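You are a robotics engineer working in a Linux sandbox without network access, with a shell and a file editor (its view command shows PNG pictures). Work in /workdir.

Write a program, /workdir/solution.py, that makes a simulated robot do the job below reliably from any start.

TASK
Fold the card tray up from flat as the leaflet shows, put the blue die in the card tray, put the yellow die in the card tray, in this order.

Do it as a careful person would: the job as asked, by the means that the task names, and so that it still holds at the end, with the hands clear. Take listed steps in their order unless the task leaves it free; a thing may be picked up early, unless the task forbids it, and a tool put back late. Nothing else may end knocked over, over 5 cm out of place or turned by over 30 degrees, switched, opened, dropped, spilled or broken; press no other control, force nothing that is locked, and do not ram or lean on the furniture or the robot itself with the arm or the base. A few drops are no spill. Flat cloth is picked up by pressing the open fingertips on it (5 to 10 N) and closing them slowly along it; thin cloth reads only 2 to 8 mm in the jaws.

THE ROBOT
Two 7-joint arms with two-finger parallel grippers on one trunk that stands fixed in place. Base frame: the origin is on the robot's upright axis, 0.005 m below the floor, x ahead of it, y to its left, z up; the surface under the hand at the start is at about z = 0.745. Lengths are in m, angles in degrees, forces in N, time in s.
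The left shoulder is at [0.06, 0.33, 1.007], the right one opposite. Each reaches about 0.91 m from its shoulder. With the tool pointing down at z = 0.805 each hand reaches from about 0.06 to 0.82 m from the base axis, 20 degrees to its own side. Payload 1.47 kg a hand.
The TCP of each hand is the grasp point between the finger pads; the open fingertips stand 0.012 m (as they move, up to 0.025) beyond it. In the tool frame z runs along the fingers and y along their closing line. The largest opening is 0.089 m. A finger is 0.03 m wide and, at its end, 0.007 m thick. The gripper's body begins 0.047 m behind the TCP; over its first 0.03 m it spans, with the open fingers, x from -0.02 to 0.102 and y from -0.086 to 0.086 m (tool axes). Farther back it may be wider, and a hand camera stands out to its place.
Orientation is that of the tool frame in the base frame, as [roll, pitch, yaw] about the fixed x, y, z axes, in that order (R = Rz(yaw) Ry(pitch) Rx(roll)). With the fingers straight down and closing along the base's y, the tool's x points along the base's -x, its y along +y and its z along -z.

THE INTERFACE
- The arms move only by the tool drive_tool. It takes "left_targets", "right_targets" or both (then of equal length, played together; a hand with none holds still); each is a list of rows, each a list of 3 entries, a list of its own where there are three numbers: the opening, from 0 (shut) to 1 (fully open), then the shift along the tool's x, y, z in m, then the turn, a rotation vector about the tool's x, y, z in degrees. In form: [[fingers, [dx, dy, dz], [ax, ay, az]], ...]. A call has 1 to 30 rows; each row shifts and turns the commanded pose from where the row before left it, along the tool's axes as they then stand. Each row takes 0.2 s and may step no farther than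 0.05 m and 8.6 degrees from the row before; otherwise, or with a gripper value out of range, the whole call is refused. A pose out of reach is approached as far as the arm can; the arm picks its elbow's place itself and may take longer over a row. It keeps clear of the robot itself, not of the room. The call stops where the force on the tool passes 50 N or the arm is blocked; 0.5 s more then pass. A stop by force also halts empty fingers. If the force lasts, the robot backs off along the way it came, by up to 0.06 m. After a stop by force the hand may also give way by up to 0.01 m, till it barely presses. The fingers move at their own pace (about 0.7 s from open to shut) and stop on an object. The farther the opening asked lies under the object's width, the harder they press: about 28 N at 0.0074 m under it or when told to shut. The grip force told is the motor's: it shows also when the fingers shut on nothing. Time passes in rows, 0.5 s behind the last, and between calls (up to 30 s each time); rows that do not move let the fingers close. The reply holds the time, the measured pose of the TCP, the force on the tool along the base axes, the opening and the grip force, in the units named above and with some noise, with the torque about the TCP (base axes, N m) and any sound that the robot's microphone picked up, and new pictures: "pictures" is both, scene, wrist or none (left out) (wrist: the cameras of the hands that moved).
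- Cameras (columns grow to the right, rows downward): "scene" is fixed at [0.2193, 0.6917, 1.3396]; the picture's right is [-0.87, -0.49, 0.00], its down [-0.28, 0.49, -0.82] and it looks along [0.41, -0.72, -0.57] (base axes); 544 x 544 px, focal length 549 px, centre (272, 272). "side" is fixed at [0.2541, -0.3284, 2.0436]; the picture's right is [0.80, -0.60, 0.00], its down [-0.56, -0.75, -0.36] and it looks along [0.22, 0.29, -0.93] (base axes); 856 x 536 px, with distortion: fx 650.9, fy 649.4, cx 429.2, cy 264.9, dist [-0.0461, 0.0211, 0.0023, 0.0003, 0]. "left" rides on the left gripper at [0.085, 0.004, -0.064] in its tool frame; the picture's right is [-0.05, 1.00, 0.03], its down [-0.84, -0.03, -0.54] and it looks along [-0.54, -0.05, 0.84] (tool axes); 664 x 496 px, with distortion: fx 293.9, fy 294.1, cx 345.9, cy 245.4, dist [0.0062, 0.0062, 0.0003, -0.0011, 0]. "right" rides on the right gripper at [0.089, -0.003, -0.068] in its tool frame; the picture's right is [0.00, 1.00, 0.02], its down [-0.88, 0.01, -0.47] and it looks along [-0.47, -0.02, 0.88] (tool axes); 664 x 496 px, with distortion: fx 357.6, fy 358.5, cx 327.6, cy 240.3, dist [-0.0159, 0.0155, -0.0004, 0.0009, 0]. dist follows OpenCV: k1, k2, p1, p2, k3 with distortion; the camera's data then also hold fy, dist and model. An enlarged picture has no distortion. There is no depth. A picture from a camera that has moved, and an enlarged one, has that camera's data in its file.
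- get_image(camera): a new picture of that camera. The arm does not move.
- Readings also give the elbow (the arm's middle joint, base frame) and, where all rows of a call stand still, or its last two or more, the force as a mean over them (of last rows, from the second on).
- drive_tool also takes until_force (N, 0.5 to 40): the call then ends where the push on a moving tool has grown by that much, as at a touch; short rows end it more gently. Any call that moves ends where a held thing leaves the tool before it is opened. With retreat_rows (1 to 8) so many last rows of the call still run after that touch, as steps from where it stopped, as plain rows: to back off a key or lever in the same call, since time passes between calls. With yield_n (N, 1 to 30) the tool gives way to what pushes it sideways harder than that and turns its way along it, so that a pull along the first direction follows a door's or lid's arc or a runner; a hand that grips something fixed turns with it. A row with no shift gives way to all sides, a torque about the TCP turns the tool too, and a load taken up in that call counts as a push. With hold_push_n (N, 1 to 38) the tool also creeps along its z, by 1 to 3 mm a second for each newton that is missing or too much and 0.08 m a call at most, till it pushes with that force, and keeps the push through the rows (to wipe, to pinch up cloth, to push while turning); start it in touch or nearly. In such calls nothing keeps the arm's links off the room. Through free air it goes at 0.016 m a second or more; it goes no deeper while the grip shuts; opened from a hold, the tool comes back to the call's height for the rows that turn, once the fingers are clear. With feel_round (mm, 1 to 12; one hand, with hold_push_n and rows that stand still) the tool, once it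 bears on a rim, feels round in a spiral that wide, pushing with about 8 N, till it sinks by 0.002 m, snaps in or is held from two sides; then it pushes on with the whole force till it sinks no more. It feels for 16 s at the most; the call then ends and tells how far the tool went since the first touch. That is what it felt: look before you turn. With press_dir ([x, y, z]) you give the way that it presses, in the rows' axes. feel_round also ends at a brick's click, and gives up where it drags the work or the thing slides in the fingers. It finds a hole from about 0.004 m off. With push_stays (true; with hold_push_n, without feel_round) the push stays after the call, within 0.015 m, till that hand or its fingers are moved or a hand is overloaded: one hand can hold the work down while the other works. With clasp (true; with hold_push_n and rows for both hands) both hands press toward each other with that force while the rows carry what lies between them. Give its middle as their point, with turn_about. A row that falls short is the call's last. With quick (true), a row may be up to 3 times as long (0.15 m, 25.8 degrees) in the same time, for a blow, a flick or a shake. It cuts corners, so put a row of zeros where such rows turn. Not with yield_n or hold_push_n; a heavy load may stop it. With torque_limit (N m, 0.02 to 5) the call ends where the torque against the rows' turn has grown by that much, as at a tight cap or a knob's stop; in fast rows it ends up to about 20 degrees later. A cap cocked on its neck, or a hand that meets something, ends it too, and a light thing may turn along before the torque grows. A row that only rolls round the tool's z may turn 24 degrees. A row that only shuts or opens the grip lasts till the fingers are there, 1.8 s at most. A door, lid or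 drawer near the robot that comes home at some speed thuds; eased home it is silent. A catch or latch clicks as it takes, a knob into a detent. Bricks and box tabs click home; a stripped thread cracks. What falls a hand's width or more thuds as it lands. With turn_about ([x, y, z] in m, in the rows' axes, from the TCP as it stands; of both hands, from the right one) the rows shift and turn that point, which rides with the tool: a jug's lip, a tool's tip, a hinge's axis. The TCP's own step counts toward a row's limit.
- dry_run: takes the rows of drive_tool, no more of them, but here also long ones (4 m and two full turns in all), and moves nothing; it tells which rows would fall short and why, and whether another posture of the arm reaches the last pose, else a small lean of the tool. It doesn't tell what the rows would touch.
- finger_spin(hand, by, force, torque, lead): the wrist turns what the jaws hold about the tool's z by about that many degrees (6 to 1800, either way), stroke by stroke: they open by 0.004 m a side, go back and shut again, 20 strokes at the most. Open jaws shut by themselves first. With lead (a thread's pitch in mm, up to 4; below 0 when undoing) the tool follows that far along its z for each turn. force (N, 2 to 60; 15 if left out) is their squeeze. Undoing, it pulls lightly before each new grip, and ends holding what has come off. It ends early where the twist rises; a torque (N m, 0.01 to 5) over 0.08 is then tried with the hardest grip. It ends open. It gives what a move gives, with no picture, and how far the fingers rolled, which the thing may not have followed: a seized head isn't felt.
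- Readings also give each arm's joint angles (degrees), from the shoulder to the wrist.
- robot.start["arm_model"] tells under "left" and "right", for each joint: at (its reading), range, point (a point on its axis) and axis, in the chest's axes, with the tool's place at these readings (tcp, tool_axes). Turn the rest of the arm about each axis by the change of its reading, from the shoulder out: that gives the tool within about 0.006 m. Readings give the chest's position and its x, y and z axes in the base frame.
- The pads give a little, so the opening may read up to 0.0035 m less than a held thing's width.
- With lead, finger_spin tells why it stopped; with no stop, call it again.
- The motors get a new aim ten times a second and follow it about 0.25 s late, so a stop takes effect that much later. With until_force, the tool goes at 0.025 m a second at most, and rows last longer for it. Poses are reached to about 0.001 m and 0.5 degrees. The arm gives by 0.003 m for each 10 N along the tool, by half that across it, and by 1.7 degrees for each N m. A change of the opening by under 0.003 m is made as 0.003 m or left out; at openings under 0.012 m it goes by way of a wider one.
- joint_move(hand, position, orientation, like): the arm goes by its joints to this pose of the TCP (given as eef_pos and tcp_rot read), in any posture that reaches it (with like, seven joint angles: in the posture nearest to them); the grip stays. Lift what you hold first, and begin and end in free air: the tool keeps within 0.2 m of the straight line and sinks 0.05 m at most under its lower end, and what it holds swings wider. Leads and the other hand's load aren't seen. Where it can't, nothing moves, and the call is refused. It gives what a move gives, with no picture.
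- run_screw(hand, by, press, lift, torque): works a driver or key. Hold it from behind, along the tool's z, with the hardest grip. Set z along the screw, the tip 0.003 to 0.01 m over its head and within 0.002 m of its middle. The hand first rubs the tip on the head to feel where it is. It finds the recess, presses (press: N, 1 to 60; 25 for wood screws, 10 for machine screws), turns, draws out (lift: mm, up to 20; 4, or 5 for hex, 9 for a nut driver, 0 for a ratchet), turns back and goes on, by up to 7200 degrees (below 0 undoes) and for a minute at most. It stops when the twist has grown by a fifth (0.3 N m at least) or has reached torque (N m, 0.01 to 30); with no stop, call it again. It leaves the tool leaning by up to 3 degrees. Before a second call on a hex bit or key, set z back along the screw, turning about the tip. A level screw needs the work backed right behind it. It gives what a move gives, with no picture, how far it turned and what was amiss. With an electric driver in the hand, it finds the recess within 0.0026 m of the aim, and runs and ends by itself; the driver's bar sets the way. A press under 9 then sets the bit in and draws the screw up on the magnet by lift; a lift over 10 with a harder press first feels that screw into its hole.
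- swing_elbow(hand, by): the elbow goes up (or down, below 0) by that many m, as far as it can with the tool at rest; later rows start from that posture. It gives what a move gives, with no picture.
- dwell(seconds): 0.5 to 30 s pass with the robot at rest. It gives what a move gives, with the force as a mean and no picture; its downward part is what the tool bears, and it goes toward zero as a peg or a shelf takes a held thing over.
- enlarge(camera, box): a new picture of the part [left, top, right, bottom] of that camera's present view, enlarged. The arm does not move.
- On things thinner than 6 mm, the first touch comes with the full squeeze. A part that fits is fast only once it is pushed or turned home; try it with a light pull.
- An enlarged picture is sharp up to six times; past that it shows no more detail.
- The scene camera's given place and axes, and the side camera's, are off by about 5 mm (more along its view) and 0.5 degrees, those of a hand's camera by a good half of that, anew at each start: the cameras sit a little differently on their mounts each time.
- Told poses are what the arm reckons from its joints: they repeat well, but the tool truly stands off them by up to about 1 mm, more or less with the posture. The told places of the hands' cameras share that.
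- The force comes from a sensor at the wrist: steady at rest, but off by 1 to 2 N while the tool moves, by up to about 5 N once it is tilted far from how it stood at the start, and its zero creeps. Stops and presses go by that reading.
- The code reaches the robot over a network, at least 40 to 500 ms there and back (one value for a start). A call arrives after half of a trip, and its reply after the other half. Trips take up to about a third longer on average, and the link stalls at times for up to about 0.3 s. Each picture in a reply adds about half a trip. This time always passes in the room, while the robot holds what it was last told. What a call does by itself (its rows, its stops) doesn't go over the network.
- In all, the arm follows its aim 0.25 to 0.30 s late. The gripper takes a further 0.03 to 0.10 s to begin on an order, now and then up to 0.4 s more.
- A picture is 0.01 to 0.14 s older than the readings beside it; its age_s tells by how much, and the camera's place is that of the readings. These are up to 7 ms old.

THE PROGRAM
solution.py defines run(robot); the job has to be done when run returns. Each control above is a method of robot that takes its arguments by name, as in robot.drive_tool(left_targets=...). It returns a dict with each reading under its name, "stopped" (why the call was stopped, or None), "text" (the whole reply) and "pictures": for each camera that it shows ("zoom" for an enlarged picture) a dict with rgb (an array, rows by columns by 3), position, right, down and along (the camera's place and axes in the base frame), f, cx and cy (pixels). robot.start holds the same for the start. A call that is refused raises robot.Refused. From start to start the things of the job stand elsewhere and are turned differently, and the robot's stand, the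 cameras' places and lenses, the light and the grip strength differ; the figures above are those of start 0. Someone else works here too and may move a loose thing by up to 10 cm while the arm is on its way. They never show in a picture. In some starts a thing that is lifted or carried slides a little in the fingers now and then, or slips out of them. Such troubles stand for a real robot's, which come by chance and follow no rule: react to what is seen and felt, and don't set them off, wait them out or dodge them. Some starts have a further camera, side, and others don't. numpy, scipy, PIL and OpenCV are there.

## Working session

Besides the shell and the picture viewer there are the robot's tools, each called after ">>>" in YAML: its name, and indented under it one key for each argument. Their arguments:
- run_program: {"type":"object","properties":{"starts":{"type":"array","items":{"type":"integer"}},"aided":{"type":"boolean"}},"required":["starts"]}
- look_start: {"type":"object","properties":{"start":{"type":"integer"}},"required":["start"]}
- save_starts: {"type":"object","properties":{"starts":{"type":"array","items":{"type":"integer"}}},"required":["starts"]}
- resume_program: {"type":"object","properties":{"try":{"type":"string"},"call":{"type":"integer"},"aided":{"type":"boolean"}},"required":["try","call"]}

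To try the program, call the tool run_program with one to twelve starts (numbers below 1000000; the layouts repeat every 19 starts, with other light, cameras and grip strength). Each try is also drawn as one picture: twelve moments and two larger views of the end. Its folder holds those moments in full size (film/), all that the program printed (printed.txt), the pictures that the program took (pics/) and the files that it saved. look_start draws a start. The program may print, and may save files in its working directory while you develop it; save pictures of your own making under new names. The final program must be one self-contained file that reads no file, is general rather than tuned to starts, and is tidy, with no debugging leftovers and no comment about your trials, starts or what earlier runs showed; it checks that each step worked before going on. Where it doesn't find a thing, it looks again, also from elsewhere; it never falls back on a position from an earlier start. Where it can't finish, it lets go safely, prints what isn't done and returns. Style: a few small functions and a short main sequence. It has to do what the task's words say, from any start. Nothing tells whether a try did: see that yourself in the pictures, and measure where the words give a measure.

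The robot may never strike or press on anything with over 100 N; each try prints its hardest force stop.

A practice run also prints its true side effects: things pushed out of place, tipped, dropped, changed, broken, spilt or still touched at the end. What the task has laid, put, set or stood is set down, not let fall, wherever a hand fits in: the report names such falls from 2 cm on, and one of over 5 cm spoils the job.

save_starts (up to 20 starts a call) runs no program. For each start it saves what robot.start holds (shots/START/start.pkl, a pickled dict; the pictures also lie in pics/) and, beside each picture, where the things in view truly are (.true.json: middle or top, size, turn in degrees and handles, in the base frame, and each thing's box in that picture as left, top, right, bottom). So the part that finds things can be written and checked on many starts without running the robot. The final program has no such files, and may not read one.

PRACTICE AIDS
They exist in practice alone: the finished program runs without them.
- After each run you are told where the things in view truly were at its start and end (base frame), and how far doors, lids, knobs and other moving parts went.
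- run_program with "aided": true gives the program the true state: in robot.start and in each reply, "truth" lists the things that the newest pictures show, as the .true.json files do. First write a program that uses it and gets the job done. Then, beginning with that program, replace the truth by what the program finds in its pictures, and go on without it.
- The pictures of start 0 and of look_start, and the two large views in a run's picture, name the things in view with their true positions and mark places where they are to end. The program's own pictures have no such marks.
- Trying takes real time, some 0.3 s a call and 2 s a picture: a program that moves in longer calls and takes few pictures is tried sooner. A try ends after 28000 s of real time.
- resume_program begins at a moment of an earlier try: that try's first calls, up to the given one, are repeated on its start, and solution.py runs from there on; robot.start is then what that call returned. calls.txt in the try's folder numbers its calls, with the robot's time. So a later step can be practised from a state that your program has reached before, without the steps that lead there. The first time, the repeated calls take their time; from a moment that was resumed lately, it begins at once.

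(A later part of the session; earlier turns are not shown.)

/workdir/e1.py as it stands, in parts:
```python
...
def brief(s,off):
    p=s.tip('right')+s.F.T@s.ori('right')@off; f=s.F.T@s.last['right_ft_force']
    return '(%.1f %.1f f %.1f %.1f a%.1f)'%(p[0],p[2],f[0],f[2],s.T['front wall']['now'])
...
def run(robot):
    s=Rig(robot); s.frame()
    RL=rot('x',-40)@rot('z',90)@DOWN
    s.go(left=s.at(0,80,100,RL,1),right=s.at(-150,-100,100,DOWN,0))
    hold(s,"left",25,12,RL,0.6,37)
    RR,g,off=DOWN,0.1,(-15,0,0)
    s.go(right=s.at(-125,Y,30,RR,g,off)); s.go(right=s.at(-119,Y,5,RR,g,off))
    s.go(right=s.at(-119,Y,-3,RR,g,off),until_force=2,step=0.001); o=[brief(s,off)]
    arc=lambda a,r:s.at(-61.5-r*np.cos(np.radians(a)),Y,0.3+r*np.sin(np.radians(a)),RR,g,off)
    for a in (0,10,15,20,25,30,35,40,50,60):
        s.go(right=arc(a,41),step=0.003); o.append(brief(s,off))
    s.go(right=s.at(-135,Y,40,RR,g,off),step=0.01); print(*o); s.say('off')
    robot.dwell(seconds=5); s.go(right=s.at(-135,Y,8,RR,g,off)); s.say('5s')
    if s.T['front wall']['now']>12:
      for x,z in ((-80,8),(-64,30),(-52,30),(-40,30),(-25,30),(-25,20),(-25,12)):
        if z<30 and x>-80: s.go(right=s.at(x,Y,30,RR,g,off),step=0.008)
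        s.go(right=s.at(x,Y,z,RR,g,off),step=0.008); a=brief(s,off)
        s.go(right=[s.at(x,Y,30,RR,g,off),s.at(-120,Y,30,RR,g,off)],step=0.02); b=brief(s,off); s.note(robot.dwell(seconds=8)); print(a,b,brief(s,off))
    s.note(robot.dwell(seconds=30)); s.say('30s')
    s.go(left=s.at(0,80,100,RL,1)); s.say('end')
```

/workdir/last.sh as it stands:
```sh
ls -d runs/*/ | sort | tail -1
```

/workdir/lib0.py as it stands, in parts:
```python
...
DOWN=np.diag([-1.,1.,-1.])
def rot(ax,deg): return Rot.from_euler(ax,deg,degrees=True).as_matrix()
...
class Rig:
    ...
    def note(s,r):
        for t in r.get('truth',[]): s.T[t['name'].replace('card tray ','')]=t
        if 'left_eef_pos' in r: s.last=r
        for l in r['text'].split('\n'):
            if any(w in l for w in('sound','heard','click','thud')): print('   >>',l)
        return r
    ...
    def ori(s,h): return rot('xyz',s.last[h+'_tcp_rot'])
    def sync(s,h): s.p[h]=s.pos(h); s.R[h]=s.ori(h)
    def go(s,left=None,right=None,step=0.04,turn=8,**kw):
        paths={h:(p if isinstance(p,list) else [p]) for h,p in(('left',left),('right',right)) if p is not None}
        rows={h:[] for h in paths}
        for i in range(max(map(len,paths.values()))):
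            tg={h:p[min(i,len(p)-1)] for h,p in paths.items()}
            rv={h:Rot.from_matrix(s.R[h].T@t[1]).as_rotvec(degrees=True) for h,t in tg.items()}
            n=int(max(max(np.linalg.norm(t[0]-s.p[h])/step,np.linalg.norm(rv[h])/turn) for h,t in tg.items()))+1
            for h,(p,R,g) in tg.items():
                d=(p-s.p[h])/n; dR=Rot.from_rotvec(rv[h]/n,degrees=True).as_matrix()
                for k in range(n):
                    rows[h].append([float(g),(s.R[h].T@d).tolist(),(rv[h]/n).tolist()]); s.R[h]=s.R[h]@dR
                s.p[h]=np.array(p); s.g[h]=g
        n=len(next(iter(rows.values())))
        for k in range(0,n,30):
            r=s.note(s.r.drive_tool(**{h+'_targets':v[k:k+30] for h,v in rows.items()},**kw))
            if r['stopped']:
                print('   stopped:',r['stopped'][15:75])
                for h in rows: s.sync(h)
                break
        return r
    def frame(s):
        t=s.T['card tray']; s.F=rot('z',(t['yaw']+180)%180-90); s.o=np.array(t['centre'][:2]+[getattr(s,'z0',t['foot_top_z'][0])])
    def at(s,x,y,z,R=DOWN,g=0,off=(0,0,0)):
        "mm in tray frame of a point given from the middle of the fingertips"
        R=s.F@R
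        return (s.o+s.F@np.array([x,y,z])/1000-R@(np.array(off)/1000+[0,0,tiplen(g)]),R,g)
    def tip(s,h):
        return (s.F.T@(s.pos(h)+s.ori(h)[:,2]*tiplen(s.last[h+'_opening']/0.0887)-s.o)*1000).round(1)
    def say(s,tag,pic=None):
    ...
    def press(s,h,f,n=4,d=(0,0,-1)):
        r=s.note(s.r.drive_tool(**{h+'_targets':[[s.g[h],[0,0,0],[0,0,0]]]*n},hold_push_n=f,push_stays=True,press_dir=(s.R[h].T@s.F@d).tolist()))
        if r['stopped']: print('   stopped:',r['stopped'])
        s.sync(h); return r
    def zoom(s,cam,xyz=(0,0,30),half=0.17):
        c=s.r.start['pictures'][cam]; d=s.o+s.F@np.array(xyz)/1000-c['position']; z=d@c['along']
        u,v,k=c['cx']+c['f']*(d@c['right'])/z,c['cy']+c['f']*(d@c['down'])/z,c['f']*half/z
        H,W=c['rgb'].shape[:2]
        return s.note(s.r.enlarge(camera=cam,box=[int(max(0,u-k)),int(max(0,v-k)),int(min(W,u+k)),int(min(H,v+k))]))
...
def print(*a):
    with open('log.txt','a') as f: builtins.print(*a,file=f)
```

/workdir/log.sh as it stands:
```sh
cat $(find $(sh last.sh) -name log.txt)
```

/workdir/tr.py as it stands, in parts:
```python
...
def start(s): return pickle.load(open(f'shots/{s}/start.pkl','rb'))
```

```bash
cd /workdir
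python3 - <<'E'
s=open('/workdir/e1.py').read()
a=s.index("    for a in (0,10,15"); b=s.index("    if s.T['front wall']")
s=s[:a]+'''    for k in range(3):
        s.frame()
        s.go(right=s.at(-119,Y,0.5,RR,g,off))
        s.go(right=[arc(0,52),arc(2,46)]+[arc(a,43) for a in (8,16,24,32,40,48)],step=0.01); o.append(brief(s,off))
        s.go(right=[s.at(-125,Y,35,RR,g,off),s.at(-125,Y,8,RR,g,off)],step=0.01); o.append(brief(s,off))
        if s.T['front wall']['now']>12: break
    print(*o); s.say('off'); s.frame()
'''+s[b:]
open('/workdir/e1.py','w').write(s)
E
sed -i 's/    if s.T\[.front wall.\]\[.now.\]>12:$/&\n      s.go(left=s.at(25,12,40,RL,0.6)); hold(s,"left",30,70,RL,0.3,30)/' e1.py; cat lib0.py e1.py > solution.py
```

```text
(no output)
```

>>> run_program:
  starts: [3]
  aided: true

```text
start 3: the program ran to its end; ended at 62 s after 18 calls; force stops 1, the hardest at 50 N; side effects: none; picture: runs/010_start3/film.png
truly, at the start (base frame, m): card tray middle [0.494, 0.032, 0.738], turned -88.0 degrees; blue die middle [0.572, 0.286, 0.749], turned 62.0 degrees; card tray inside top [0.498, 0.032, 0.739], turned -88.0 degrees; yellow die middle [0.551, -0.357, 0.747], turned -157.0 degrees; card tray left inner wall middle [0.488, 0.216, 0.738], turned to 0.0 degrees (shut 90.0, open 0.0); card tray left wall top middle [0.489, 0.187, 0.738], turned to 0.0 degrees (shut 90.0, open 0.0); card tray left outer wall middle [0.49, 0.157, 0.738], turned to 0.0 degrees (shut 90.0, open 0.0); card tray left front ear middle [0.403, 0.151, 0.738], turned to 0.0 degrees (shut 90.0, open 0.0); card tray left back ear middle [0.577, 0.157, 0.738], turned to 0.0 degrees (shut 90.0, open 0.0); card tray right inner wall middle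 [0.5, -0.152, 0.738], turned to 0.0 degrees (shut 90.0, open 0.0); card tray right front ear middle [0.412, -0.093, 0.738], turned to 0.0 degrees (shut 90.0, open 0.0); card tray right wall top middle [0.499, -0.123, 0.738], turned to 0.0 degrees (shut 90.0, open 0.0); card tray right outer wall middle [0.498, -0.093, 0.738], turned to 0.0 degrees (shut 90.0, open 0.0); card tray right back ear middle [0.585, -0.087, 0.738], turned to 0.0 degrees (shut 90.0, open 0.0); card tray front wall middle [0.406, 0.029, 0.738], turned to 0.0 degrees (shut 90.0, open 0.0); card tray back wall middle [0.582, 0.035, 0.738], turned to 0.0 degrees (shut 90.0, open 0.0)
truly, at the end (base frame, m): card tray middle [0.51, 0.031, 0.738], turned -86.0 degrees; blue die middle [0.572, 0.286, 0.749], turned 62.0 degrees; card tray inside top [0.514, 0.032, 0.739], turned -86.0 degrees; yellow die middle [0.551, -0.357, 0.747], turned -157.0 degrees; card tray front wall middle [0.422, 0.026, 0.738], turned to 1.1 degrees (shut 90.0, open 0.0); card tray left outer wall middle [0.503, 0.156, 0.738], turned to 0.0 degrees (shut 90.0, open 0.0); card tray left wall top middle [0.501, 0.186, 0.738], turned to 0.0 degrees (shut 90.0, open 0.0); card tray left front ear middle [0.416, 0.148, 0.738], turned to 0.0 degrees (shut 90.0, open 0.0); card tray left back ear middle [0.589, 0.159, 0.738], turned to 0.1 degrees (shut 90.0, open 0.0); card tray right front ear middle [0.431, -0.096, 0.738], turned to 0.0 degrees (shut 90.0, open 0.0); card tray left inner wall middle [0.499, 0.215, 0.738], turned to 0.0 degrees (shut 90.0, open 0.0); card tray back wall middle [0.598, 0.037, 0.738], turned to 0.0 degrees (shut 90.0, open 0.0); card tray right outer wall middle [0.518, -0.093, 0.738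], turned to 0.0 degrees (shut 90.0, open 0.0); card tray right wall top middle [0.52, -0.123, 0.738], turned to -0.0 degrees (shut 90.0, open 0.0); card tray right inner wall middle [0.522, -0.152, 0.738], turned to -0.0 degrees (shut 90.0, open 0.0); card tray right back ear middle [0.605, -0.085, 0.738], turned to 0.0 degrees (shut 90.0, open 0.0)
truly, parts that move: card tray left inner wall turns from 90 (shut) to 0 (open) degrees: 0 at the start, 0 to 0 on the way, 0 at the end; card tray left wall top turns from 90 (shut) to 0 (open) degrees: 0 at the start, 0 to 0 on the way, 0 at the end; card tray left outer wall turns from 90 (shut) to 0 (open) degrees: 0 at the start, 0 to 0.1 on the way, 0 at the end; card tray left front ear turns from 90 (shut) to 0 (open) degrees: 0 at the start, 0 to 0 on the way, 0 at the end; card tray left back ear turns from 90 (shut) to 0 (open) degrees: 0 at the start, 0 to 0.1 on the way, 0.1 at the end; card tray right inner wall turns from 90 (shut) to 0 (open) degrees: 0 at the start, 0 to 0 on the way, -0 at the end; card tray right front ear turns from 90 (shut) to 0 (open) degrees: 0 at the start, 0 to 0 on the way, 0 at the end; card tray right wall top turns from 90 (shut) to 0 (open) degrees: 0 at the start, 0 to 0 on the way, -0 at the end
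```

```bash
cd /workdir; sh log.sh
```

```text
   stopped: 6 (left hand): the force on the tool changed by as much as w
   stopped: 6 (right hand): the force on the tool changed by as much as 
   stopped: 4 (left hand): the force on the tool passed its limit at 50 
(-118.9 0.9 f -0.0 -0.2 a0.0) (-90.6 30.5 f 0.1 -0.2 a-0.0) (-124.9 6.4 f -0.2 -0.6 a-0.0) (-113.6 0.4 f 0.4 0.0 a1.3) (-125.2 8.9 f -0.1 -0.3 a1.3) (-90.5 33.5 f 0.1 -0.3 a1.2) (-125.1 8.8 f 0.1 -0.4 a1.2)
off |L 22.0,11.7,12.9 f 1.4,0.5,4.2 |R -140.1,0.0,8.7 f 0.1,0.1,-0.4 |FB 1 0 l:e 0 0 w 0 0 0 r:e 0 0 w 0 0 0 | 7,1,2 -86 0
30s |L 15.1,10.8,12.9 f 1.5,0.8,4.2 |R -147.2,1.8,8.7 f -0.1,0.0,-0.6 |FB 1 0 l:e 0 0 w 0 0 0 r:e 0 0 w 0 0 0 | -0,-1,2 -86 0
end |L 1.4,79.4,98.7 f 0.3,0.2,-0.3 |R -147.4,2.0,8.7 f 0.2,-0.1,-0.5 |FB 1 0 l:e 0 0 w 0 0 0 r:e 0 0 w 0 0 0 | -0,-1,2 -86 0
```

```bash
cd /workdir
cat > e2.py <<'E'
def hold(s,h,x,y,R,g,f):
    s.go(**{h:s.at(x,y,20,R,g)})
    s.go(**{h:s.at(x,y,-5,R,g)},until_force=4,step=0.002)
    r=s.press(h,f,6)
def brief(s,off=np.array([-16,0,0])):
    p=s.tip('right')+s.F.T@s.ori('right')@off; f=s.F.T@s.last['right_ft_force']
    return '(%.1f %.1f f %.1f %.1f a%.1f)'%(p[0],p[2],f[0],f[2],s.T['front wall']['now'])
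Y=-20; g=0.5; W=g*88.7+7
def two(s,A,B):
    "A (at smaller Y) and B as (x,z)"
    d=np.array([B[0]-A[0],0,B[1]-A[1]])/W; d[1]=np.sqrt(1-d@d)
    R=rot('x',np.degrees(np.arctan2(d[2],d[1])))@rot('z',-np.degrees(np.arcsin(d[0])))@DOWN
    return s.at((A[0]+B[0])/2,Y,(A[1]+B[1])/2,R,g,(-16,0,0))
def run(robot):
    s=Rig(robot); s.frame()
    RL=rot('x',-40)@rot('z',90)@DOWN
    s.go(left=s.at(0,80,100,RL,1),right=s.at(-150,-100,100,DOWN,0))
    hold(s,'left',10,55,RL,0.85,28)
    P=lambda x,z:two(s,(x,z),(x,z))
    s.go(right=P(-125,30)); s.go(right=two(s,(-119,5),(-123,6)))
    s.go(right=two(s,(-119,-3),(-123,-2)),until_force=2,step=0.001); o=[brief(s)]
    for A,B in [((-109,0.3),(-116,1.5)),((-108,8),(-116,1.5)),((-112,8),(-108,1.5)),((-116,6),(-107,3))]:
        s.go(right=two(s,A,B),step=0.003); o.append(brief(s))
    for a in (15,25,35,50):
        x,z=-61.5-45*np.cos(np.radians(a)),-3+52*np.sin(np.radians(a))
        s.go(right=two(s,(x-7,z),(x,z)),step=0.005); o.append(brief(s))
    s.go(right=[P(-125,35),P(-125,8)],step=0.01); o.append(brief(s))
    print(*o); s.say('off'); s.frame()
    if s.T['front wall']['now']>12:
      s.go(right=[P(-100,8),P(-85,20)],step=0.008)
      for x,z in ((-75,25),(-62,30),(-52,30),(-42,30),(-30,30)):
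        s.go(right=P(x,z),step=0.008); a=brief(s)
        s.go(right=P(-110,z),step=0.02); b=brief(s); s.note(robot.dwell(seconds=8)); print(a,b,brief(s))
    s.note(robot.dwell(seconds=30)); s.say('30s')
    s.go(left=s.at(10,80,100,RL,0.5)); s.say('end')
E
cat lib0.py e2.py > solution.py
```

```text
(no output)
```

>>> run_program:
  starts: [3]
  aided: true

```text
start 3: the program ran to its end; ended at 56 s after 18 calls; force stops 0; side effects: none; picture: runs/011_start3/film.png
truly, at the start (base frame, m): card tray middle [0.494, 0.032, 0.738], turned -88.0 degrees; blue die middle [0.572, 0.286, 0.749], turned 62.0 degrees; card tray inside top [0.498, 0.032, 0.739], turned -88.0 degrees; yellow die middle [0.551, -0.357, 0.747], turned -157.0 degrees; card tray left inner wall middle [0.488, 0.216, 0.738], turned to 0.0 degrees (shut 90.0, open 0.0); card tray left wall top middle [0.489, 0.187, 0.738], turned to 0.0 degrees (shut 90.0, open 0.0); card tray left outer wall middle [0.49, 0.157, 0.738], turned to 0.0 degrees (shut 90.0, open 0.0); card tray left front ear middle [0.403, 0.151, 0.738], turned to 0.0 degrees (shut 90.0, open 0.0); card tray left back ear middle [0.577, 0.157, 0.738], turned to 0.0 degrees (shut 90.0, open 0.0); card tray right inner wall middle [0.5, -0.152, 0.738], turned to 0.0 degrees (shut 90.0, open 0.0); card tray right front ear middle [0.412, -0.093, 0.738], turned to 0.0 degrees (shut 90.0, open 0.0); card tray right wall top middle [0.499, -0.123, 0.738], turned to 0.0 degrees (shut 90.0, open 0.0); card tray right outer wall middle [0.498, -0.093, 0.738], turned to 0.0 degrees (shut 90.0, open 0.0); card tray right back ear middle [0.585, -0.087, 0.738], turned to 0.0 degrees (shut 90.0, open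 0.0); card tray front wall middle [0.406, 0.029, 0.738], turned to 0.0 degrees (shut 90.0, open 0.0); card tray back wall middle [0.582, 0.035, 0.738], turned to 0.0 degrees (shut 90.0, open 0.0)
truly, at the end (base frame, m): card tray middle [0.498, 0.032, 0.738], turned -87.0 degrees; blue die middle [0.572, 0.286, 0.749], turned 62.0 degrees; card tray inside top [0.502, 0.032, 0.739], turned -87.0 degrees; yellow die middle [0.551, -0.357, 0.747], turned -157.0 degrees; card tray front wall middle [0.41, 0.027, 0.738], turned to 0.0 degrees (shut 90.0, open 0.0); card tray left outer wall middle [0.492, 0.156, 0.738], turned to 0.0 degrees (shut 90.0, open 0.0); card tray left wall top middle [0.49, 0.186, 0.738], turned to -0.0 degrees (shut 90.0, open 0.0); card tray left back ear middle [0.578, 0.158, 0.738], turned to 0.0 degrees (shut 90.0, open 0.0); card tray right front ear middle [0.419, -0.095, 0.738], turned to 0.0 degrees (shut 90.0, open 0.0); card tray left inner wall middle [0.488, 0.215, 0.738], turned to -0.0 degrees (shut 90.0, open 0.0); card tray left front ear middle [0.405, 0.149, 0.738], turned to 0.0 degrees (shut 90.0, open 0.0); card tray back wall middle [0.586, 0.036, 0.738], turned to 0.0 degrees (shut 90.0, open 0.0); card tray right outer wall middle [0.505, -0.093, 0.738], turned to 0.0 degrees (shut 90.0, open 0.0); card tray right wall top middle [0.507, -0.123, 0.738], turned to 0.0 degrees (shut 90.0, open 0.0); card tray right inner wall middle [0.509, -0.152, 0.738], turned to -0.0 degrees (shut 90.0, open 0.0); card tray right back ear middle [0.592, -0.086, 0.738], turned to 0.0 degrees (shut 90.0, open 0.0)
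truly, parts that move: card tray left inner wall turns from 90 (shut) to 0 (open) degrees: 0 at the start, 0 to 0 on the way, -0 at the end; card tray left wall top turns from 90 (shut) to 0 (open) degrees: 0 at the start, 0 to 0 on the way, -0 at the end; card tray left outer wall turns from 90 (shut) to 0 (open) degrees: 0 at the start, 0 to 0.1 on the way, 0 at the end; card tray left front ear turns from 90 (shut) to 0 (open) degrees: 0 at the start, 0 to 0 on the way, 0 at the end; card tray left back ear turns from 90 (shut) to 0 (open) degrees: 0 at the start, 0 to 0 on the way, 0 at the end; card tray right inner wall turns from 90 (shut) to 0 (open) degrees: 0 at the start, 0 to 0 on the way, -0 at the end; card tray right front ear turns from 90 (shut) to 0 (open) degrees: 0 at the start, 0 to 0 on the way, 0 at the end; card tray right wall top turns from 90 (shut) to 0 (open) degrees: 0 at the start, 0 to 0 on the way, 0 at the end
```

```bash
cd /workdir; sh log.sh
```

```text
   stopped: 6 (left hand): the force on the tool changed by as much as w
   stopped: 6 (right hand): the force on the tool changed by as much as 
(-121.6 1.0 f 0.1 -0.4 a0.0) (-115.7 0.8 f -6.2 2.7 a-0.0) (-114.8 3.5 f -5.4 -0.3 a5.8) (-113.0 3.7 f -5.6 0.3 a0.0) (-115.1 3.0 f -5.9 -0.4 a1.2) (-112.6 8.0 f -6.7 -2.4 a7.5) (-105.5 18.9 f 0.0 -0.3 a0.0) (-101.3 26.4 f 0.3 -0.5 a0.0) (-93.5 37.2 f -0.2 -0.2 a0.0) (-124.8 7.2 f -0.1 -0.5 a0.0)
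off |L 12.7,54.1,12.4 f -0.8,0.7,27.9 |R -140.8,-20.7,7.2 f -0.1,-0.2,-0.5 |FB 0 0 l:e 0 0 w 0 0 0 r:e 0 0 w 0 0 0 | 4,-0,2 -87 0
30s |L 9.6,53.9,12.4 f -1.0,1.1,27.8 |R -145.2,-17.9,7.4 f 0.4,-0.0,-0.3 |FB 0 0 l:e 0 0 w 0 0 0 r:e 0 0 w 0 0 0 | 0,0,2 -87 0
   stopped: 3 (left hand): the held thing left the tool; the commanded p
end |L 7.2,73.7,64.6 f 0.6,0.1,-0.5 |R -144.8,-17.9,7.2 f 0.0,0.0,-0.2 |FB 0 0 l:e 0 0 w 0 0 0 r:e 0 0 w 0 0 0 | 0,0,2 -87 0
```

```bash
cd /workdir; python3 - <<'E'
s=open('e2.py').read()
s=s.replace("[((-109,0.3),(-116,1.5)),((-108,8),(-116,1.5)),((-112,8),(-108,1.5)),((-116,6),(-107,3))]","[((-108,0.3),(-112,1.5)),((-106,8),(-110,1.5)),((-105,8),(-105,1.5)),((-109,8),(-105,3))]")
s=s.replace("-61.5-45*np.cos","-61.5-43*np.cos").replace("(x-7,z)","(x-4,z)").replace("s.at(10,80,100,RL,0.5)","s.at(10,80,100,RL,0.85)")
open('e2.py','w').write(s)
E
cat lib0.py e2.py > solution.py
```

```text
(no output)
```

>>> run_program:
  starts: [3]
  aided: true

```text
start 3: the program ran to its end; ended at 120 s after 34 calls; force stops 0; side effects: none; picture: runs/012_start3/film.png
truly, at the start (base frame, m): card tray middle [0.494, 0.032, 0.738], turned -88.0 degrees; blue die middle [0.572, 0.286, 0.749], turned 62.0 degrees; card tray inside top [0.498, 0.032, 0.739], turned -88.0 degrees; yellow die middle [0.551, -0.357, 0.747], turned -157.0 degrees; card tray left inner wall middle [0.488, 0.216, 0.738], turned to 0.0 degrees (shut 90.0, open 0.0); card tray left wall top middle [0.489, 0.187, 0.738], turned to 0.0 degrees (shut 90.0, open 0.0); card tray left outer wall middle [0.49, 0.157, 0.738], turned to 0.0 degrees (shut 90.0, open 0.0); card tray left front ear middle [0.403, 0.151, 0.738], turned to 0.0 degrees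 (shut 90.0, open 0.0); card tray left back ear middle [0.577, 0.157, 0.738], turned to 0.0 degrees (shut 90.0, open 0.0); card tray right inner wall middle [0.5, -0.152, 0.738], turned to 0.0 degrees (shut 90.0, open 0.0); card tray right front ear middle [0.412, -0.093, 0.738], turned to 0.0 degrees (shut 90.0, open 0.0); card tray right wall top middle [0.499, -0.123, 0.738], turned to 0.0 degrees (shut 90.0, open 0.0); card tray right outer wall middle [0.498, -0.093, 0.738], turned to 0.0 degrees (shut 90.0, open 0.0); card tray right back ear middle [0.585, -0.087, 0.738], turned to 0.0 degrees (shut 90.0, open 0.0); card tray front wall middle [0.406, 0.029, 0.738], turned to 0.0 degrees (shut 90.0, open 0.0); card tray back wall middle [0.582, 0.035, 0.738], turned to 0.0 degrees (shut 90.0, open 0.0)
truly, at the end (base frame, m): card tray middle [0.511, 0.035, 0.738], turned -84.0 degrees; blue die middle [0.572, 0.286, 0.749], turned 62.0 degrees; card tray inside top [0.515, 0.035, 0.739], turned -84.0 degrees; yellow die middle [0.551, -0.357, 0.747], turned -157.0 degrees; card tray front wall middle [0.425, 0.025, 0.748], turned to 22.0 degrees (shut 90.0, open 0.0); card tray left outer wall middle [0.497, 0.159, 0.738], turned to 0.1 degrees (shut 90.0, open 0.0); card tray left wall top middle [0.494, 0.189, 0.738], turned to -0.0 degrees (shut 90.0, open 0.0); card tray left front ear middle [0.413, 0.147, 0.747], turned to 0.0 degrees (shut 90.0, open 0.0); card tray left back ear middle [0.584, 0.166, 0.738], turned to 0.0 degrees (shut 90.0, open 0.0); card tray left inner wall middle [0.49, 0.218, 0.738], turned to -0.0 degrees (shut 90.0, open 0.0); card tray right front ear middle [0.44, -0.096, 0.747], turned to 0.0 degrees (shut 90.0, open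 0.0); card tray back wall middle [0.598, 0.044, 0.738], turned to 0.0 degrees (shut 90.0, open 0.0); card tray right outer wall middle [0.525, -0.09, 0.738], turned to 0.1 degrees (shut 90.0, open 0.0); card tray right wall top middle [0.528, -0.119, 0.738], turned to 0.0 degrees (shut 90.0, open 0.0); card tray right inner wall middle [0.531, -0.148, 0.738], turned to -0.0 degrees (shut 90.0, open 0.0); card tray right back ear middle [0.61, -0.077, 0.738], turned to 0.1 degrees (shut 90.0, open 0.0)
truly, parts that move: card tray left inner wall turns from 90 (shut) to 0 (open) degrees: 0 at the start, 0 to 0 on the way, -0 at the end; card tray left wall top turns from 90 (shut) to 0 (open) degrees: 0 at the start, 0 to 0 on the way, -0 at the end; card tray left outer wall turns from 90 (shut) to 0 (open) degrees: 0 at the start, 0 to 0.1 on the way, 0.1 at the end; card tray left front ear turns from 90 (shut) to 0 (open) degrees: 0 at the start, 0 to 0 on the way, 0 at the end; card tray left back ear turns from 90 (shut) to 0 (open) degrees: 0 at the start, 0 to 0 on the way, 0 at the end; card tray right inner wall turns from 90 (shut) to 0 (open) degrees: 0 at the start, 0 to 0 on the way, -0 at the end; card tray right front ear turns from 90 (shut) to 0 (open) degrees: 0 at the start, 0 to 0 on the way, 0 at the end; card tray right wall top turns from 90 (shut) to 0 (open) degrees: 0 at the start, 0 to 0 on the way, 0 at the end
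```

```bash
cd /workdir; sh log.sh
```

```text
   stopped: 6 (left hand): the force on the tool changed by as much as w
   stopped: 6 (right hand): the force on the tool changed by as much as 
(-121.6 1.0 f 0.1 -0.4 a0.0) (-114.1 0.9 f -8.0 4.2 a-0.0) (-112.0 3.3 f -7.8 2.0 a5.7) (-110.2 3.6 f -8.0 1.5 a5.8) (-111.9 2.8 f -7.7 -1.0 a5.8) (-110.4 6.5 f -6.7 -3.5 a12.2) (-108.1 15.1 f -7.2 -3.3 a22.1) (-103.7 23.6 f -6.9 -1.7 a32.3) (-95.5 33.9 f -6.8 0.0 a46.9) (-124.8 7.9 f -0.0 -0.4 a19.5)
off |L 12.6,54.3,12.4 f -1.2,1.7,27.0 |R -140.8,-21.3,7.9 f -0.0,-0.1,-0.4 |FB 20 0 l:e 0 0 w 0 0 0 r:e 0 0 w 0 0 0 | 4,-0,2 -87 0
(-82.4 26.6 f -12.5 6.8 a49.2) (-109.8 24.8 f 0.2 -0.2 a22.0) (-110.2 24.6 f 0.3 -0.4 a22.0)
(-61.8 29.0 f -0.2 -0.3 a22.0) (-109.5 30.1 f 0.4 -0.2 a22.0) (-109.2 30.0 f 0.0 -0.6 a22.0)
(-50.8 29.7 f 0.3 -0.6 a22.0) (-108.2 29.4 f 0.1 -0.7 a22.0) (-108.3 29.3 f 0.2 -0.8 a22.0)
(-40.1 29.1 f 0.4 -0.4 a22.0) (-107.7 29.6 f 0.2 -0.4 a22.0) (-107.9 29.5 f 0.2 -0.3 a22.0)
(-27.7 29.0 f 0.2 -0.7 a22.0) (-107.6 29.2 f 0.3 -0.7 a22.0) (-107.4 29.1 f 0.2 -0.3 a22.0)
30s |L 12.4,53.8,11.1 f 0.8,0.2,27.9 |R -123.4,-20.3,29.1 f 0.3,-0.0,-0.3 |FB 22 0 l:e 0 0 w 0 0 0 r:e 0 0 w 0 0 0 | 13,2,2 -84 0
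   stopped: 2 (left hand): the held thing left the tool; the commanded p
end |L 7.0,70.3,48.0 f 0.4,0.4,-0.1 |R -123.2,-20.1,28.9 f 0.2,-0.0,-0.4 |FB 22 0 l:e 0 0 w 0 0 0 r:e 0 0 w 0 0 0 | 13,2,2 -84 0
```

```bash
cd /workdir
python3 - <<'E'
s=open('lib0.py').read()
s=s.replace("""                print('   stopped:',r['stopped'][15:75])
                for h in rows: s.sync(h)
""","""                for h in rows: s.sync(h)
                if 'left the tool' in r['stopped']: return s.go(**{h:p[-1] for h,p in paths.items()},step=step,**kw)
                if 'as much as' not in r['stopped']: print('   stopped:',r['stopped'][:160])
""")
s=s.replace("""c=s.r.start['pictures'][cam];""","""s.cams=getattr(s,'cams',dict(s.r.start.get('pictures',{})))
        if cam not in s.cams: s.cams[cam]=s.note(s.r.get_image(camera=cam))['pictures'][cam]
        c=s.cams[cam];""")
s+='''
def hold(s,h,x,y,R,g,f):
    s.go(**{h:[s.at(x,y,90,R,g),s.at(x,y,18,R,g)]})
    s.go(**{h:s.at(x,y,-5,R,g)},until_force=4,step=0.002)
    r=s.press(h,f,6)
def brief(s,h,*names):
    p=s.tip(h); f=s.F.T@s.last[h+'_ft_force']
    return '(%.0f %.0f %.0f f %.1f %.1f %.1f a '%(*p,*f)+' '.join('%.0f'%s.T[n]['now'] for n in names)+')'
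def two(s,head,flip,g,y,A,B=None,pitch=0):
    "push along head (deg); A (at smaller y) and B as (x,z) in the turned frame"
    B=A if B is None else B
    d=np.array([B[0]-A[0],0,B[1]-A[1]])/(g*88.7+7); d[1]=np.sqrt(1-d@d); H=rot('z',head)
    R=H@rot('x',np.degrees(np.arctan2(d[2],d[1])))@rot('z',-np.degrees(np.arcsin(d[0])))@rot('y',-pitch)@rot('z',180*flip)@DOWN
    return s.at(*(H@[(A[0]+B[0])/2,y,(A[1]+B[1])/2]),R,g,(16 if flip else -16,0,0))
def init(robot):
    s=Rig(robot)
    if robot.start['time_s']>0:
        s.cams={c:s.note(robot.get_image(camera=c))['pictures'][c] for c in ('side',)}
    s.frame(); return s
cosd=lambda a:np.cos(np.radians(a)); sind=lambda a:np.sin(np.radians(a))
RL=rot('x',-40)@rot('z',90)@DOWN
RR=rot('x',40)@rot('z',-90)@DOWN
'''
open('lib0.py','w').write(s)
E
cat > e3.py <<'E'
def wall(s,name,head,tops):
    sg=1 if head==0 else -1
    def P(A,B=None):
        B=B or A
        return two(s,head,head!=0,0.5,-25*sg,*((A,B) if sg>0 else (B,A)))
    s.go(right=[P((-125,100)),P((-119,5),(-123,6))])
    s.go(right=P((-119,-3),(-123,-2)),until_force=2,step=0.001); o=[brief(s,'right',name)]
    path=[P(A,B) for A,B in [((-108,0.3),(-112,1.5)),((-106,8),(-110,1.5)),((-105,8),(-105,1.5)),((-109,8),(-105,3))]]
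    for a in (15,25,35,50):
        x,z=-61.5-43*cosd(a),-3+52*sind(a); path.append(P((x-4,z),(x,z)))
    s.go(right=path,step=0.004); o.append(brief(s,'right',name))
    s.go(right=[P((-75,42)),P((-60,42))],step=0.006); o.append(brief(s,'right',name)); print(*o)
    for a in tops:
        s.go(right=[P((-61.5-40*cosd(b),1.5+40*sind(b))) for b in ((90+a)/2,a)],step=0.008); o=[a,brief(s,'right',name)]
        s.go(right=[P((-60,42)),P((-100,42))],step=0.015); print(*o,brief(s,'right',name))
    s.go(right=P((-100,100))); s.say('done')
def run(robot):
    s=init(robot)
    s.go(left=s.at(0,80,100,RL,0.6),right=s.at(-150,-100,100,DOWN,0.5))
    hold(s,'left',-12,70,RL,0.6,28)
    wall(s,'back wall',180,(90,110,120,130,140))
    s.go(left=s.at(-12,70,40,RL,0.6)); s.frame()
    hold(s,'left',12,70,RL,0.6,28)
    wall(s,'front wall',0,(130,140,150))
    s.go(left=s.at(10,70,100,RL,0.6)); s.say('end'); s.zoom('scene'); s.say('','left')
E
cat lib0.py e3.py > solution.py
```

```text
(no output)
```

>>> run_program:
  starts: [3]
  aided: true

```text
start 3: the program ran to its end; ended at 77 s after 39 calls; force stops 0; side effects: none; picture: runs/013_start3/film.png
truly, at the start (base frame, m): card tray middle [0.494, 0.032, 0.738], turned -88.0 degrees; blue die middle [0.572, 0.286, 0.749], turned 62.0 degrees; card tray inside top [0.498, 0.032, 0.739], turned -88.0 degrees; yellow die middle [0.551, -0.357, 0.747], turned -157.0 degrees; card tray left inner wall middle [0.488, 0.216, 0.738], turned to 0.0 degrees (shut 90.0, open 0.0); card tray left wall top middle [0.489, 0.187, 0.738], turned to 0.0 degrees (shut 90.0, open 0.0); card tray left outer wall middle [0.49, 0.157, 0.738], turned to 0.0 degrees (shut 90.0, open 0.0); card tray left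 front ear middle [0.403, 0.151, 0.738], turned to 0.0 degrees (shut 90.0, open 0.0); card tray left back ear middle [0.577, 0.157, 0.738], turned to 0.0 degrees (shut 90.0, open 0.0); card tray right inner wall middle [0.5, -0.152, 0.738], turned to 0.0 degrees (shut 90.0, open 0.0); card tray right front ear middle [0.412, -0.093, 0.738], turned to 0.0 degrees (shut 90.0, open 0.0); card tray right wall top middle [0.499, -0.123, 0.738], turned to 0.0 degrees (shut 90.0, open 0.0); card tray right outer wall middle [0.498, -0.093, 0.738], turned to 0.0 degrees (shut 90.0, open 0.0); card tray right back ear middle [0.585, -0.087, 0.738], turned to 0.0 degrees (shut 90.0, open 0.0); card tray front wall middle [0.406, 0.029, 0.738], turned to 0.0 degrees (shut 90.0, open 0.0); card tray back wall middle [0.582, 0.035, 0.738], turned to 0.0 degrees (shut 90.0, open 0.0)
truly, at the end (base frame, m): card tray middle [0.498, 0.029, 0.738], turned -88.0 degrees; blue die middle [0.572, 0.286, 0.749], turned 62.0 degrees; card tray inside top [0.502, 0.029, 0.739], turned -88.0 degrees; yellow die middle [0.551, -0.357, 0.747], turned -157.0 degrees; card tray left outer wall middle [0.493, 0.154, 0.738], turned to 0.0 degrees (shut 90.0, open 0.0); card tray front wall middle [0.41, 0.026, 0.738], turned to 0.0 degrees (shut 90.0, open 0.0); card tray left back ear middle [0.574, 0.154, 0.755], turned to 0.0 degrees (shut 90.0, open 0.0); card tray left wall top middle [0.492, 0.184, 0.738], turned to -0.0 degrees (shut 90.0, open 0.0); card tray back wall middle [0.579, 0.032, 0.756], turned to 41.9 degrees (shut 90.0, open 0.0); card tray left inner wall middle [0.491, 0.213, 0.738], turned to -0.0 degrees (shut 90.0, open 0.0); card tray left front ear middle [0.407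, 0.148, 0.738], turned to 0.0 degrees (shut 90.0, open 0.0); card tray right front ear middle [0.416, -0.096, 0.738], turned to 0.0 degrees (shut 90.0, open 0.0); card tray right outer wall middle [0.503, -0.096, 0.738], turned to 0.0 degrees (shut 90.0, open 0.0); card tray right wall top middle [0.504, -0.126, 0.738], turned to -0.0 degrees (shut 90.0, open 0.0); card tray right inner wall middle [0.505, -0.155, 0.738], turned to -0.0 degrees (shut 90.0, open 0.0); card tray right back ear middle [0.583, -0.09, 0.755], turned to 0.0 degrees (shut 90.0, open 0.0)
truly, parts that move: card tray left inner wall turns from 90 (shut) to 0 (open) degrees: 0 at the start, 0 to 0 on the way, -0 at the end; card tray left wall top turns from 90 (shut) to 0 (open) degrees: 0 at the start, 0 to 0 on the way, -0 at the end; card tray left outer wall turns from 90 (shut) to 0 (open) degrees: 0 at the start, 0 to 0 on the way, 0 at the end; card tray left front ear turns from 90 (shut) to 0 (open) degrees: 0 at the start, 0 to 0 on the way, 0 at the end; card tray left back ear turns from 90 (shut) to 0 (open) degrees: 0 at the start, 0 to 0 on the way, 0 at the end; card tray right inner wall turns from 90 (shut) to 0 (open) degrees: 0 at the start, 0 to 0 on the way, -0 at the end; card tray right front ear turns from 90 (shut) to 0 (open) degrees: 0 at the start, 0 to 0 on the way, 0 at the end; card tray right wall top turns from 90 (shut) to 0 (open) degrees: 0 at the start, 0 to 0 on the way, -0 at the end
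```

```bash
cd /workdir; sh log.sh
```

```text
(137 -27 1 f 0.4 -0.1 -0.2 a 0) (111 -27 36 f 4.3 -2.2 -2.4 a 50) (80 -26 44 f 4.2 -1.1 1.7 a 85)
90 (80 -26 44 f 3.3 -0.9 1.2 a 84) (116 -25 41 f 0.2 0.1 -0.5 a 43)
110 (64 -26 39 f 0.1 -0.0 -0.3 a 43) (116 -25 42 f 0.1 -0.1 -0.8 a 43)
120 (58 -25 36 f 0.3 0.1 -0.3 a 43) (116 -25 41 f 0.1 -0.1 -0.3 a 43)
130 (52 -25 32 f 0.4 0.2 -0.5 a 43) (116 -25 41 f -0.1 0.0 -0.6 a 43)
140 (47 -25 28 f 0.4 -0.3 -0.3 a 42) (115 -25 42 f 0.1 -0.0 -0.1 a 42)
done |L -11.5,68.4,12.5 f -3.5,1.9,27.2 |R 115.9,-25.8,99.4 f 0.1,0.3,-0.3 |FB 0 42 l:e 0 0 w 0 0 0 r:e 0 0 w 0 0 0 | -2,-2,2 -90 0
(-138 -27 1 f 0.1 -0.1 -0.5 a 0) (-107 -24 37 f 0.1 0.3 -0.8 a -0) (-76 -25 42 f -0.2 0.0 -0.4 a -0)
130 (-52 -25 31 f 0.2 0.2 -0.3 a -0) (-116 -25 41 f -0.1 0.1 -0.5 a -0)
140 (-46 -26 26 f -0.1 0.2 -0.6 a -0) (-116 -26 41 f -0.3 -0.1 -0.5 a 0)
150 (-43 -25 21 f 0.1 0.2 -0.7 a 0) (-116 -25 41 f 0.1 -0.1 -0.4 a 0)
done |L 15.7,69.4,12.5 f -2.6,2.9,27.7 |R -115.4,-25.5,99.8 f 0.0,-0.1,-0.5 |FB 0 42 l:e 0 0 w 0 0 0 r:e 0 0 w 0 0 0 | 6,-1,2 -88 0
end |L 9.9,69.7,100.6 f 0.9,-0.2,-0.1 |R -115.1,-25.3,99.0 f 0.1,0.1,-0.6 |FB 0 42 l:e 0 0 w 0 0 0 r:e 0 0 w 0 0 0 | 6,-1,2 -88 0
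 |L 9.9,69.7,100.6 f 0.9,-0.2,-0.1 |R -115.1,-25.3,99.0 f 0.1,0.1,-0.6 |FB 0 42 l:e 0 0 w 0 0 0 r:e 0 0 w 0 0 0 | 6,-1,2 -88 0
```

```bash
cd /workdir; head -12 $(sh last.sh)/calls.txt; cat > e4.py <<'E'
def run(robot):
    s=init(robot); name='back wall'; s.say('','scene right left')
    P=lambda A,B=None:two(s,180,1,0.5,25,A,B)
    arc=lambda b,r=42:P((-61.5-r*cosd(b),1.5+r*sind(b)))
    for a in (110,130,150,165,178):
        s.go(right=[arc(b) for b in np.linspace(90,a,6)],step=0.008); o=[a,brief(s,'right',name)]
        s.go(right=[arc(b) for b in np.linspace(a,90,6)]+[P((-80,38)),P((-100,25))],step=0.015); print(*o,brief(s,'right',name))
        s.go(right=P((-82,33)))
    s.note(robot.dwell(seconds=30)); s.say('30')
E
cat lib0.py e4.py > solution.py
```

```text
1 3.3 s drive_tool
2 4.6 s drive_tool
3 6.2 s drive_tool
4 8.1 s drive_tool
5 11.0 s drive_tool
6 13.2 s drive_tool
7 17.8 s drive_tool
8 19.6 s drive_tool
9 20.8 s drive_tool
10 22.2 s drive_tool
11 24.4 s drive_tool
12 25.8 s drive_tool
```

>>> resume_program:
  try: "runs/013_start3"
  call: 8
  aided: true

```text
start 3: the program ran to its end; ended at 87 s after 23 calls; force stops 0; side effects: card tray is still touched; picture: runs/014_start3/film.png
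truly, at the start (base frame, m): card tray middle [0.494, 0.032, 0.738], turned -88.0 degrees; blue die middle [0.572, 0.286, 0.749], turned 62.0 degrees; card tray inside top [0.498, 0.032, 0.739], turned -88.0 degrees; yellow die middle [0.551, -0.357, 0.747], turned -157.0 degrees; card tray left inner wall middle [0.488, 0.216, 0.738], turned to 0.0 degrees (shut 90.0, open 0.0); card tray left wall top middle [0.489, 0.187, 0.738], turned to 0.0 degrees (shut 90.0, open 0.0); card tray left outer wall middle [0.49, 0.157, 0.738], turned to 0.0 degrees (shut 90.0, open 0.0); card tray left front ear middle [0.403, 0.151, 0.738], turned to 0.0 degrees (shut 90.0, open 0.0); card tray left back ear middle [0.577, 0.157, 0.738], turned to 0.0 degrees (shut 90.0, open 0.0); card tray right inner wall middle [0.5, -0.152, 0.738], turned to 0.0 degrees (shut 90.0, open 0.0); card tray right front ear middle [0.412, -0.093, 0.738], turned to 0.0 degrees (shut 90.0, open 0.0); card tray right wall top middle [0.499, -0.123, 0.738], turned to 0.0 degrees (shut 90.0, open 0.0); card tray right outer wall middle [0.498, -0.093, 0.738], turned to 0.0 degrees (shut 90.0, open 0.0); card tray right back ear middle [0.585, -0.087, 0.738], turned to 0.0 degrees (shut 90.0, open 0.0); card tray front wall middle [0.406, 0.029, 0.738], turned to 0.0 degrees (shut 90.0, open 0.0); card tray back wall middle [0.582, 0.035, 0.738], turned to 0.0 degrees (shut 90.0, open 0.0)
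truly, at the end (base frame, m): card tray middle [0.49, 0.029, 0.738], turned -91.0 degrees; blue die middle [0.572, 0.286, 0.749], turned 62.0 degrees; card tray inside top [0.494, 0.029, 0.739], turned -91.0 degrees; yellow die middle [0.551, -0.357, 0.747], turned -157.0 degrees; card tray back wall middle [0.558, 0.027, 0.764], turned to 76.3 degrees (shut 90.0, open 0.0); card tray left outer wall middle [0.493, 0.154, 0.738], turned to 0.1 degrees (shut 90.0, open 0.0); card tray left wall top middle [0.494, 0.184, 0.738], turned to -0.0 degrees (shut 90.0, open 0.0); card tray left front ear middle [0.406, 0.153, 0.738], turned to 0.0 degrees (shut 90.0, open 0.0); card tray left back ear middle [0.561, 0.149, 0.762], turned to -0.7 degrees (shut 90.0, open 0.0); card tray left inner wall middle [0.495, 0.213, 0.738], turned to -0.0 degrees (shut 90.0, open 0.0); card tray right back ear middle [0.554, -0.095, 0.762], turned to 0.0 degrees (shut 90.0, open 0.0); card tray front wall middle [0.402, 0.031, 0.738], turned to 0.0 degrees (shut 90.0, open 0.0); card tray right outer wall middle [0.487, -0.096, 0.738], turned to 0.0 degrees (shut 90.0, open 0.0); card tray right wall top middle [0.486, -0.126, 0.738], turned to -0.0 degrees (shut 90.0, open 0.0); card tray right inner wall middle [0.485, -0.155, 0.738], turned to -0.0 degrees (shut 90.0, open 0.0); card tray right front ear middle [0.4, -0.091, 0.738], turned to 0.0 degrees (shut 90.0, open 0.0)
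truly, parts that move: card tray left inner wall turns from 90 (shut) to 0 (open) degrees: 0 at the start, 0 to 0 on the way, -0 at the end; card tray left wall top turns from 90 (shut) to 0 (open) degrees: 0 at the start, 0 to 0 on the way, -0 at the end; card tray left outer wall turns from 90 (shut) to 0 (open) degrees: 0 at the start, 0 to 0.1 on the way, 0.1 at the end; card tray left front ear turns from 90 (shut) to 0 (open) degrees: 0 at the start, 0 to 0 on the way, 0 at the end; card tray left back ear turns from 90 (shut) to 0 (open) degrees: 0 at the start, -9.2 to 0.7 on the way, -0.7 at the end; card tray right inner wall turns from 90 (shut) to 0 (open) degrees: 0 at the start, 0 to 0 on the way, -0 at the end; card tray right front ear turns from 90 (shut) to 0 (open) degrees: 0 at the start, 0 to 0 on the way, 0 at the end; card tray right wall top turns from 90 (shut) to 0 (open) degrees: 0 at the start, 0 to 0 on the way, -0 at the end
```

```bash
cd /workdir; sh log.sh
```

```text
 |L -12.7,69.7,12.6 f -4.5,2.4,27.6 |R 83.1,-21.6,44.6 f 4.2,-1.0,1.7 |FB 0 85 l:e 0 0 w 0 0 0 r:e 0 0 w 0 0 0 | 0,0,2 -90 0
110 (62 -23 41 f 4.3 2.1 1.4 a 111) (112 -24 22 f 0.4 0.1 -0.2 a 56)
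130 (52 -25 35 f 7.0 0.0 2.1 a 127) (112 -24 22 f 0.2 0.3 -0.5 a 65)
150 (49 -25 34 f 12.5 -1.5 12.8 a 129) (117 -25 25 f 0.2 0.0 -0.5 a 128)
165 (51 -25 32 f 9.2 -2.9 23.0 a 129) (116 -25 25 f 0.5 0.5 -0.5 a 128)
178 (53 -25 29 f 13.3 -2.6 29.3 a 130) (116 -25 25 f 0.2 -0.1 -0.4 a 76)
30 |L -12.1,68.9,12.3 f -3.4,0.5,28.8 |R 98.2,-24.8,32.8 f 0.3,-0.1,-0.5 |FB 0 76 l:e 0 -1 w 0 0 0 r:e 0 0 w 0 0 0 | -2,-1,2 -91 0
```

```bash
cd /workdir; cat > e4.py <<'E'
def run(robot):
    s=init(robot); name='back wall'; s.say('','scene right left')
    P=lambda A,B=None:two(s,180,1,0.5,25,A,B)
    arc=lambda b,r=42:P((-61.5-r*cosd(b),1.5+r*sind(b)))
    s.go(right=[P((-80,38)),P((-100,25))],step=0.015)
    s.go(left=s.at(-12,70,40,RL,0.6)); hold(s,'left',-45,70,RL,0.2,28); s.frame()
    s.go(right=P((-82,33)))
    for a,t in ((120,0),(120,0),(120,10),(120,30),(150,0),(165,0),(178,0),(178,20)):
        s.go(right=[arc(b) for b in np.linspace(90,a,6)],step=0.008); o=[a,t,brief(s,'right',name)]
        if t: s.note(robot.dwell(seconds=t)); o.append(brief(s,'right',name))
        s.go(right=[arc(b) for b in np.linspace(a,90,6)]+[P((-80,38)),P((-100,30))],step=0.015); print(*o,brief(s,'right',name))
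        s.go(right=P((-82,33)))
    s.note(robot.dwell(seconds=30)); s.say('30')
    s.note(robot.dwell(seconds=30)); s.say('60')
E
cat lib0.py e4.py > solution.py
```

```text
(no output)
```

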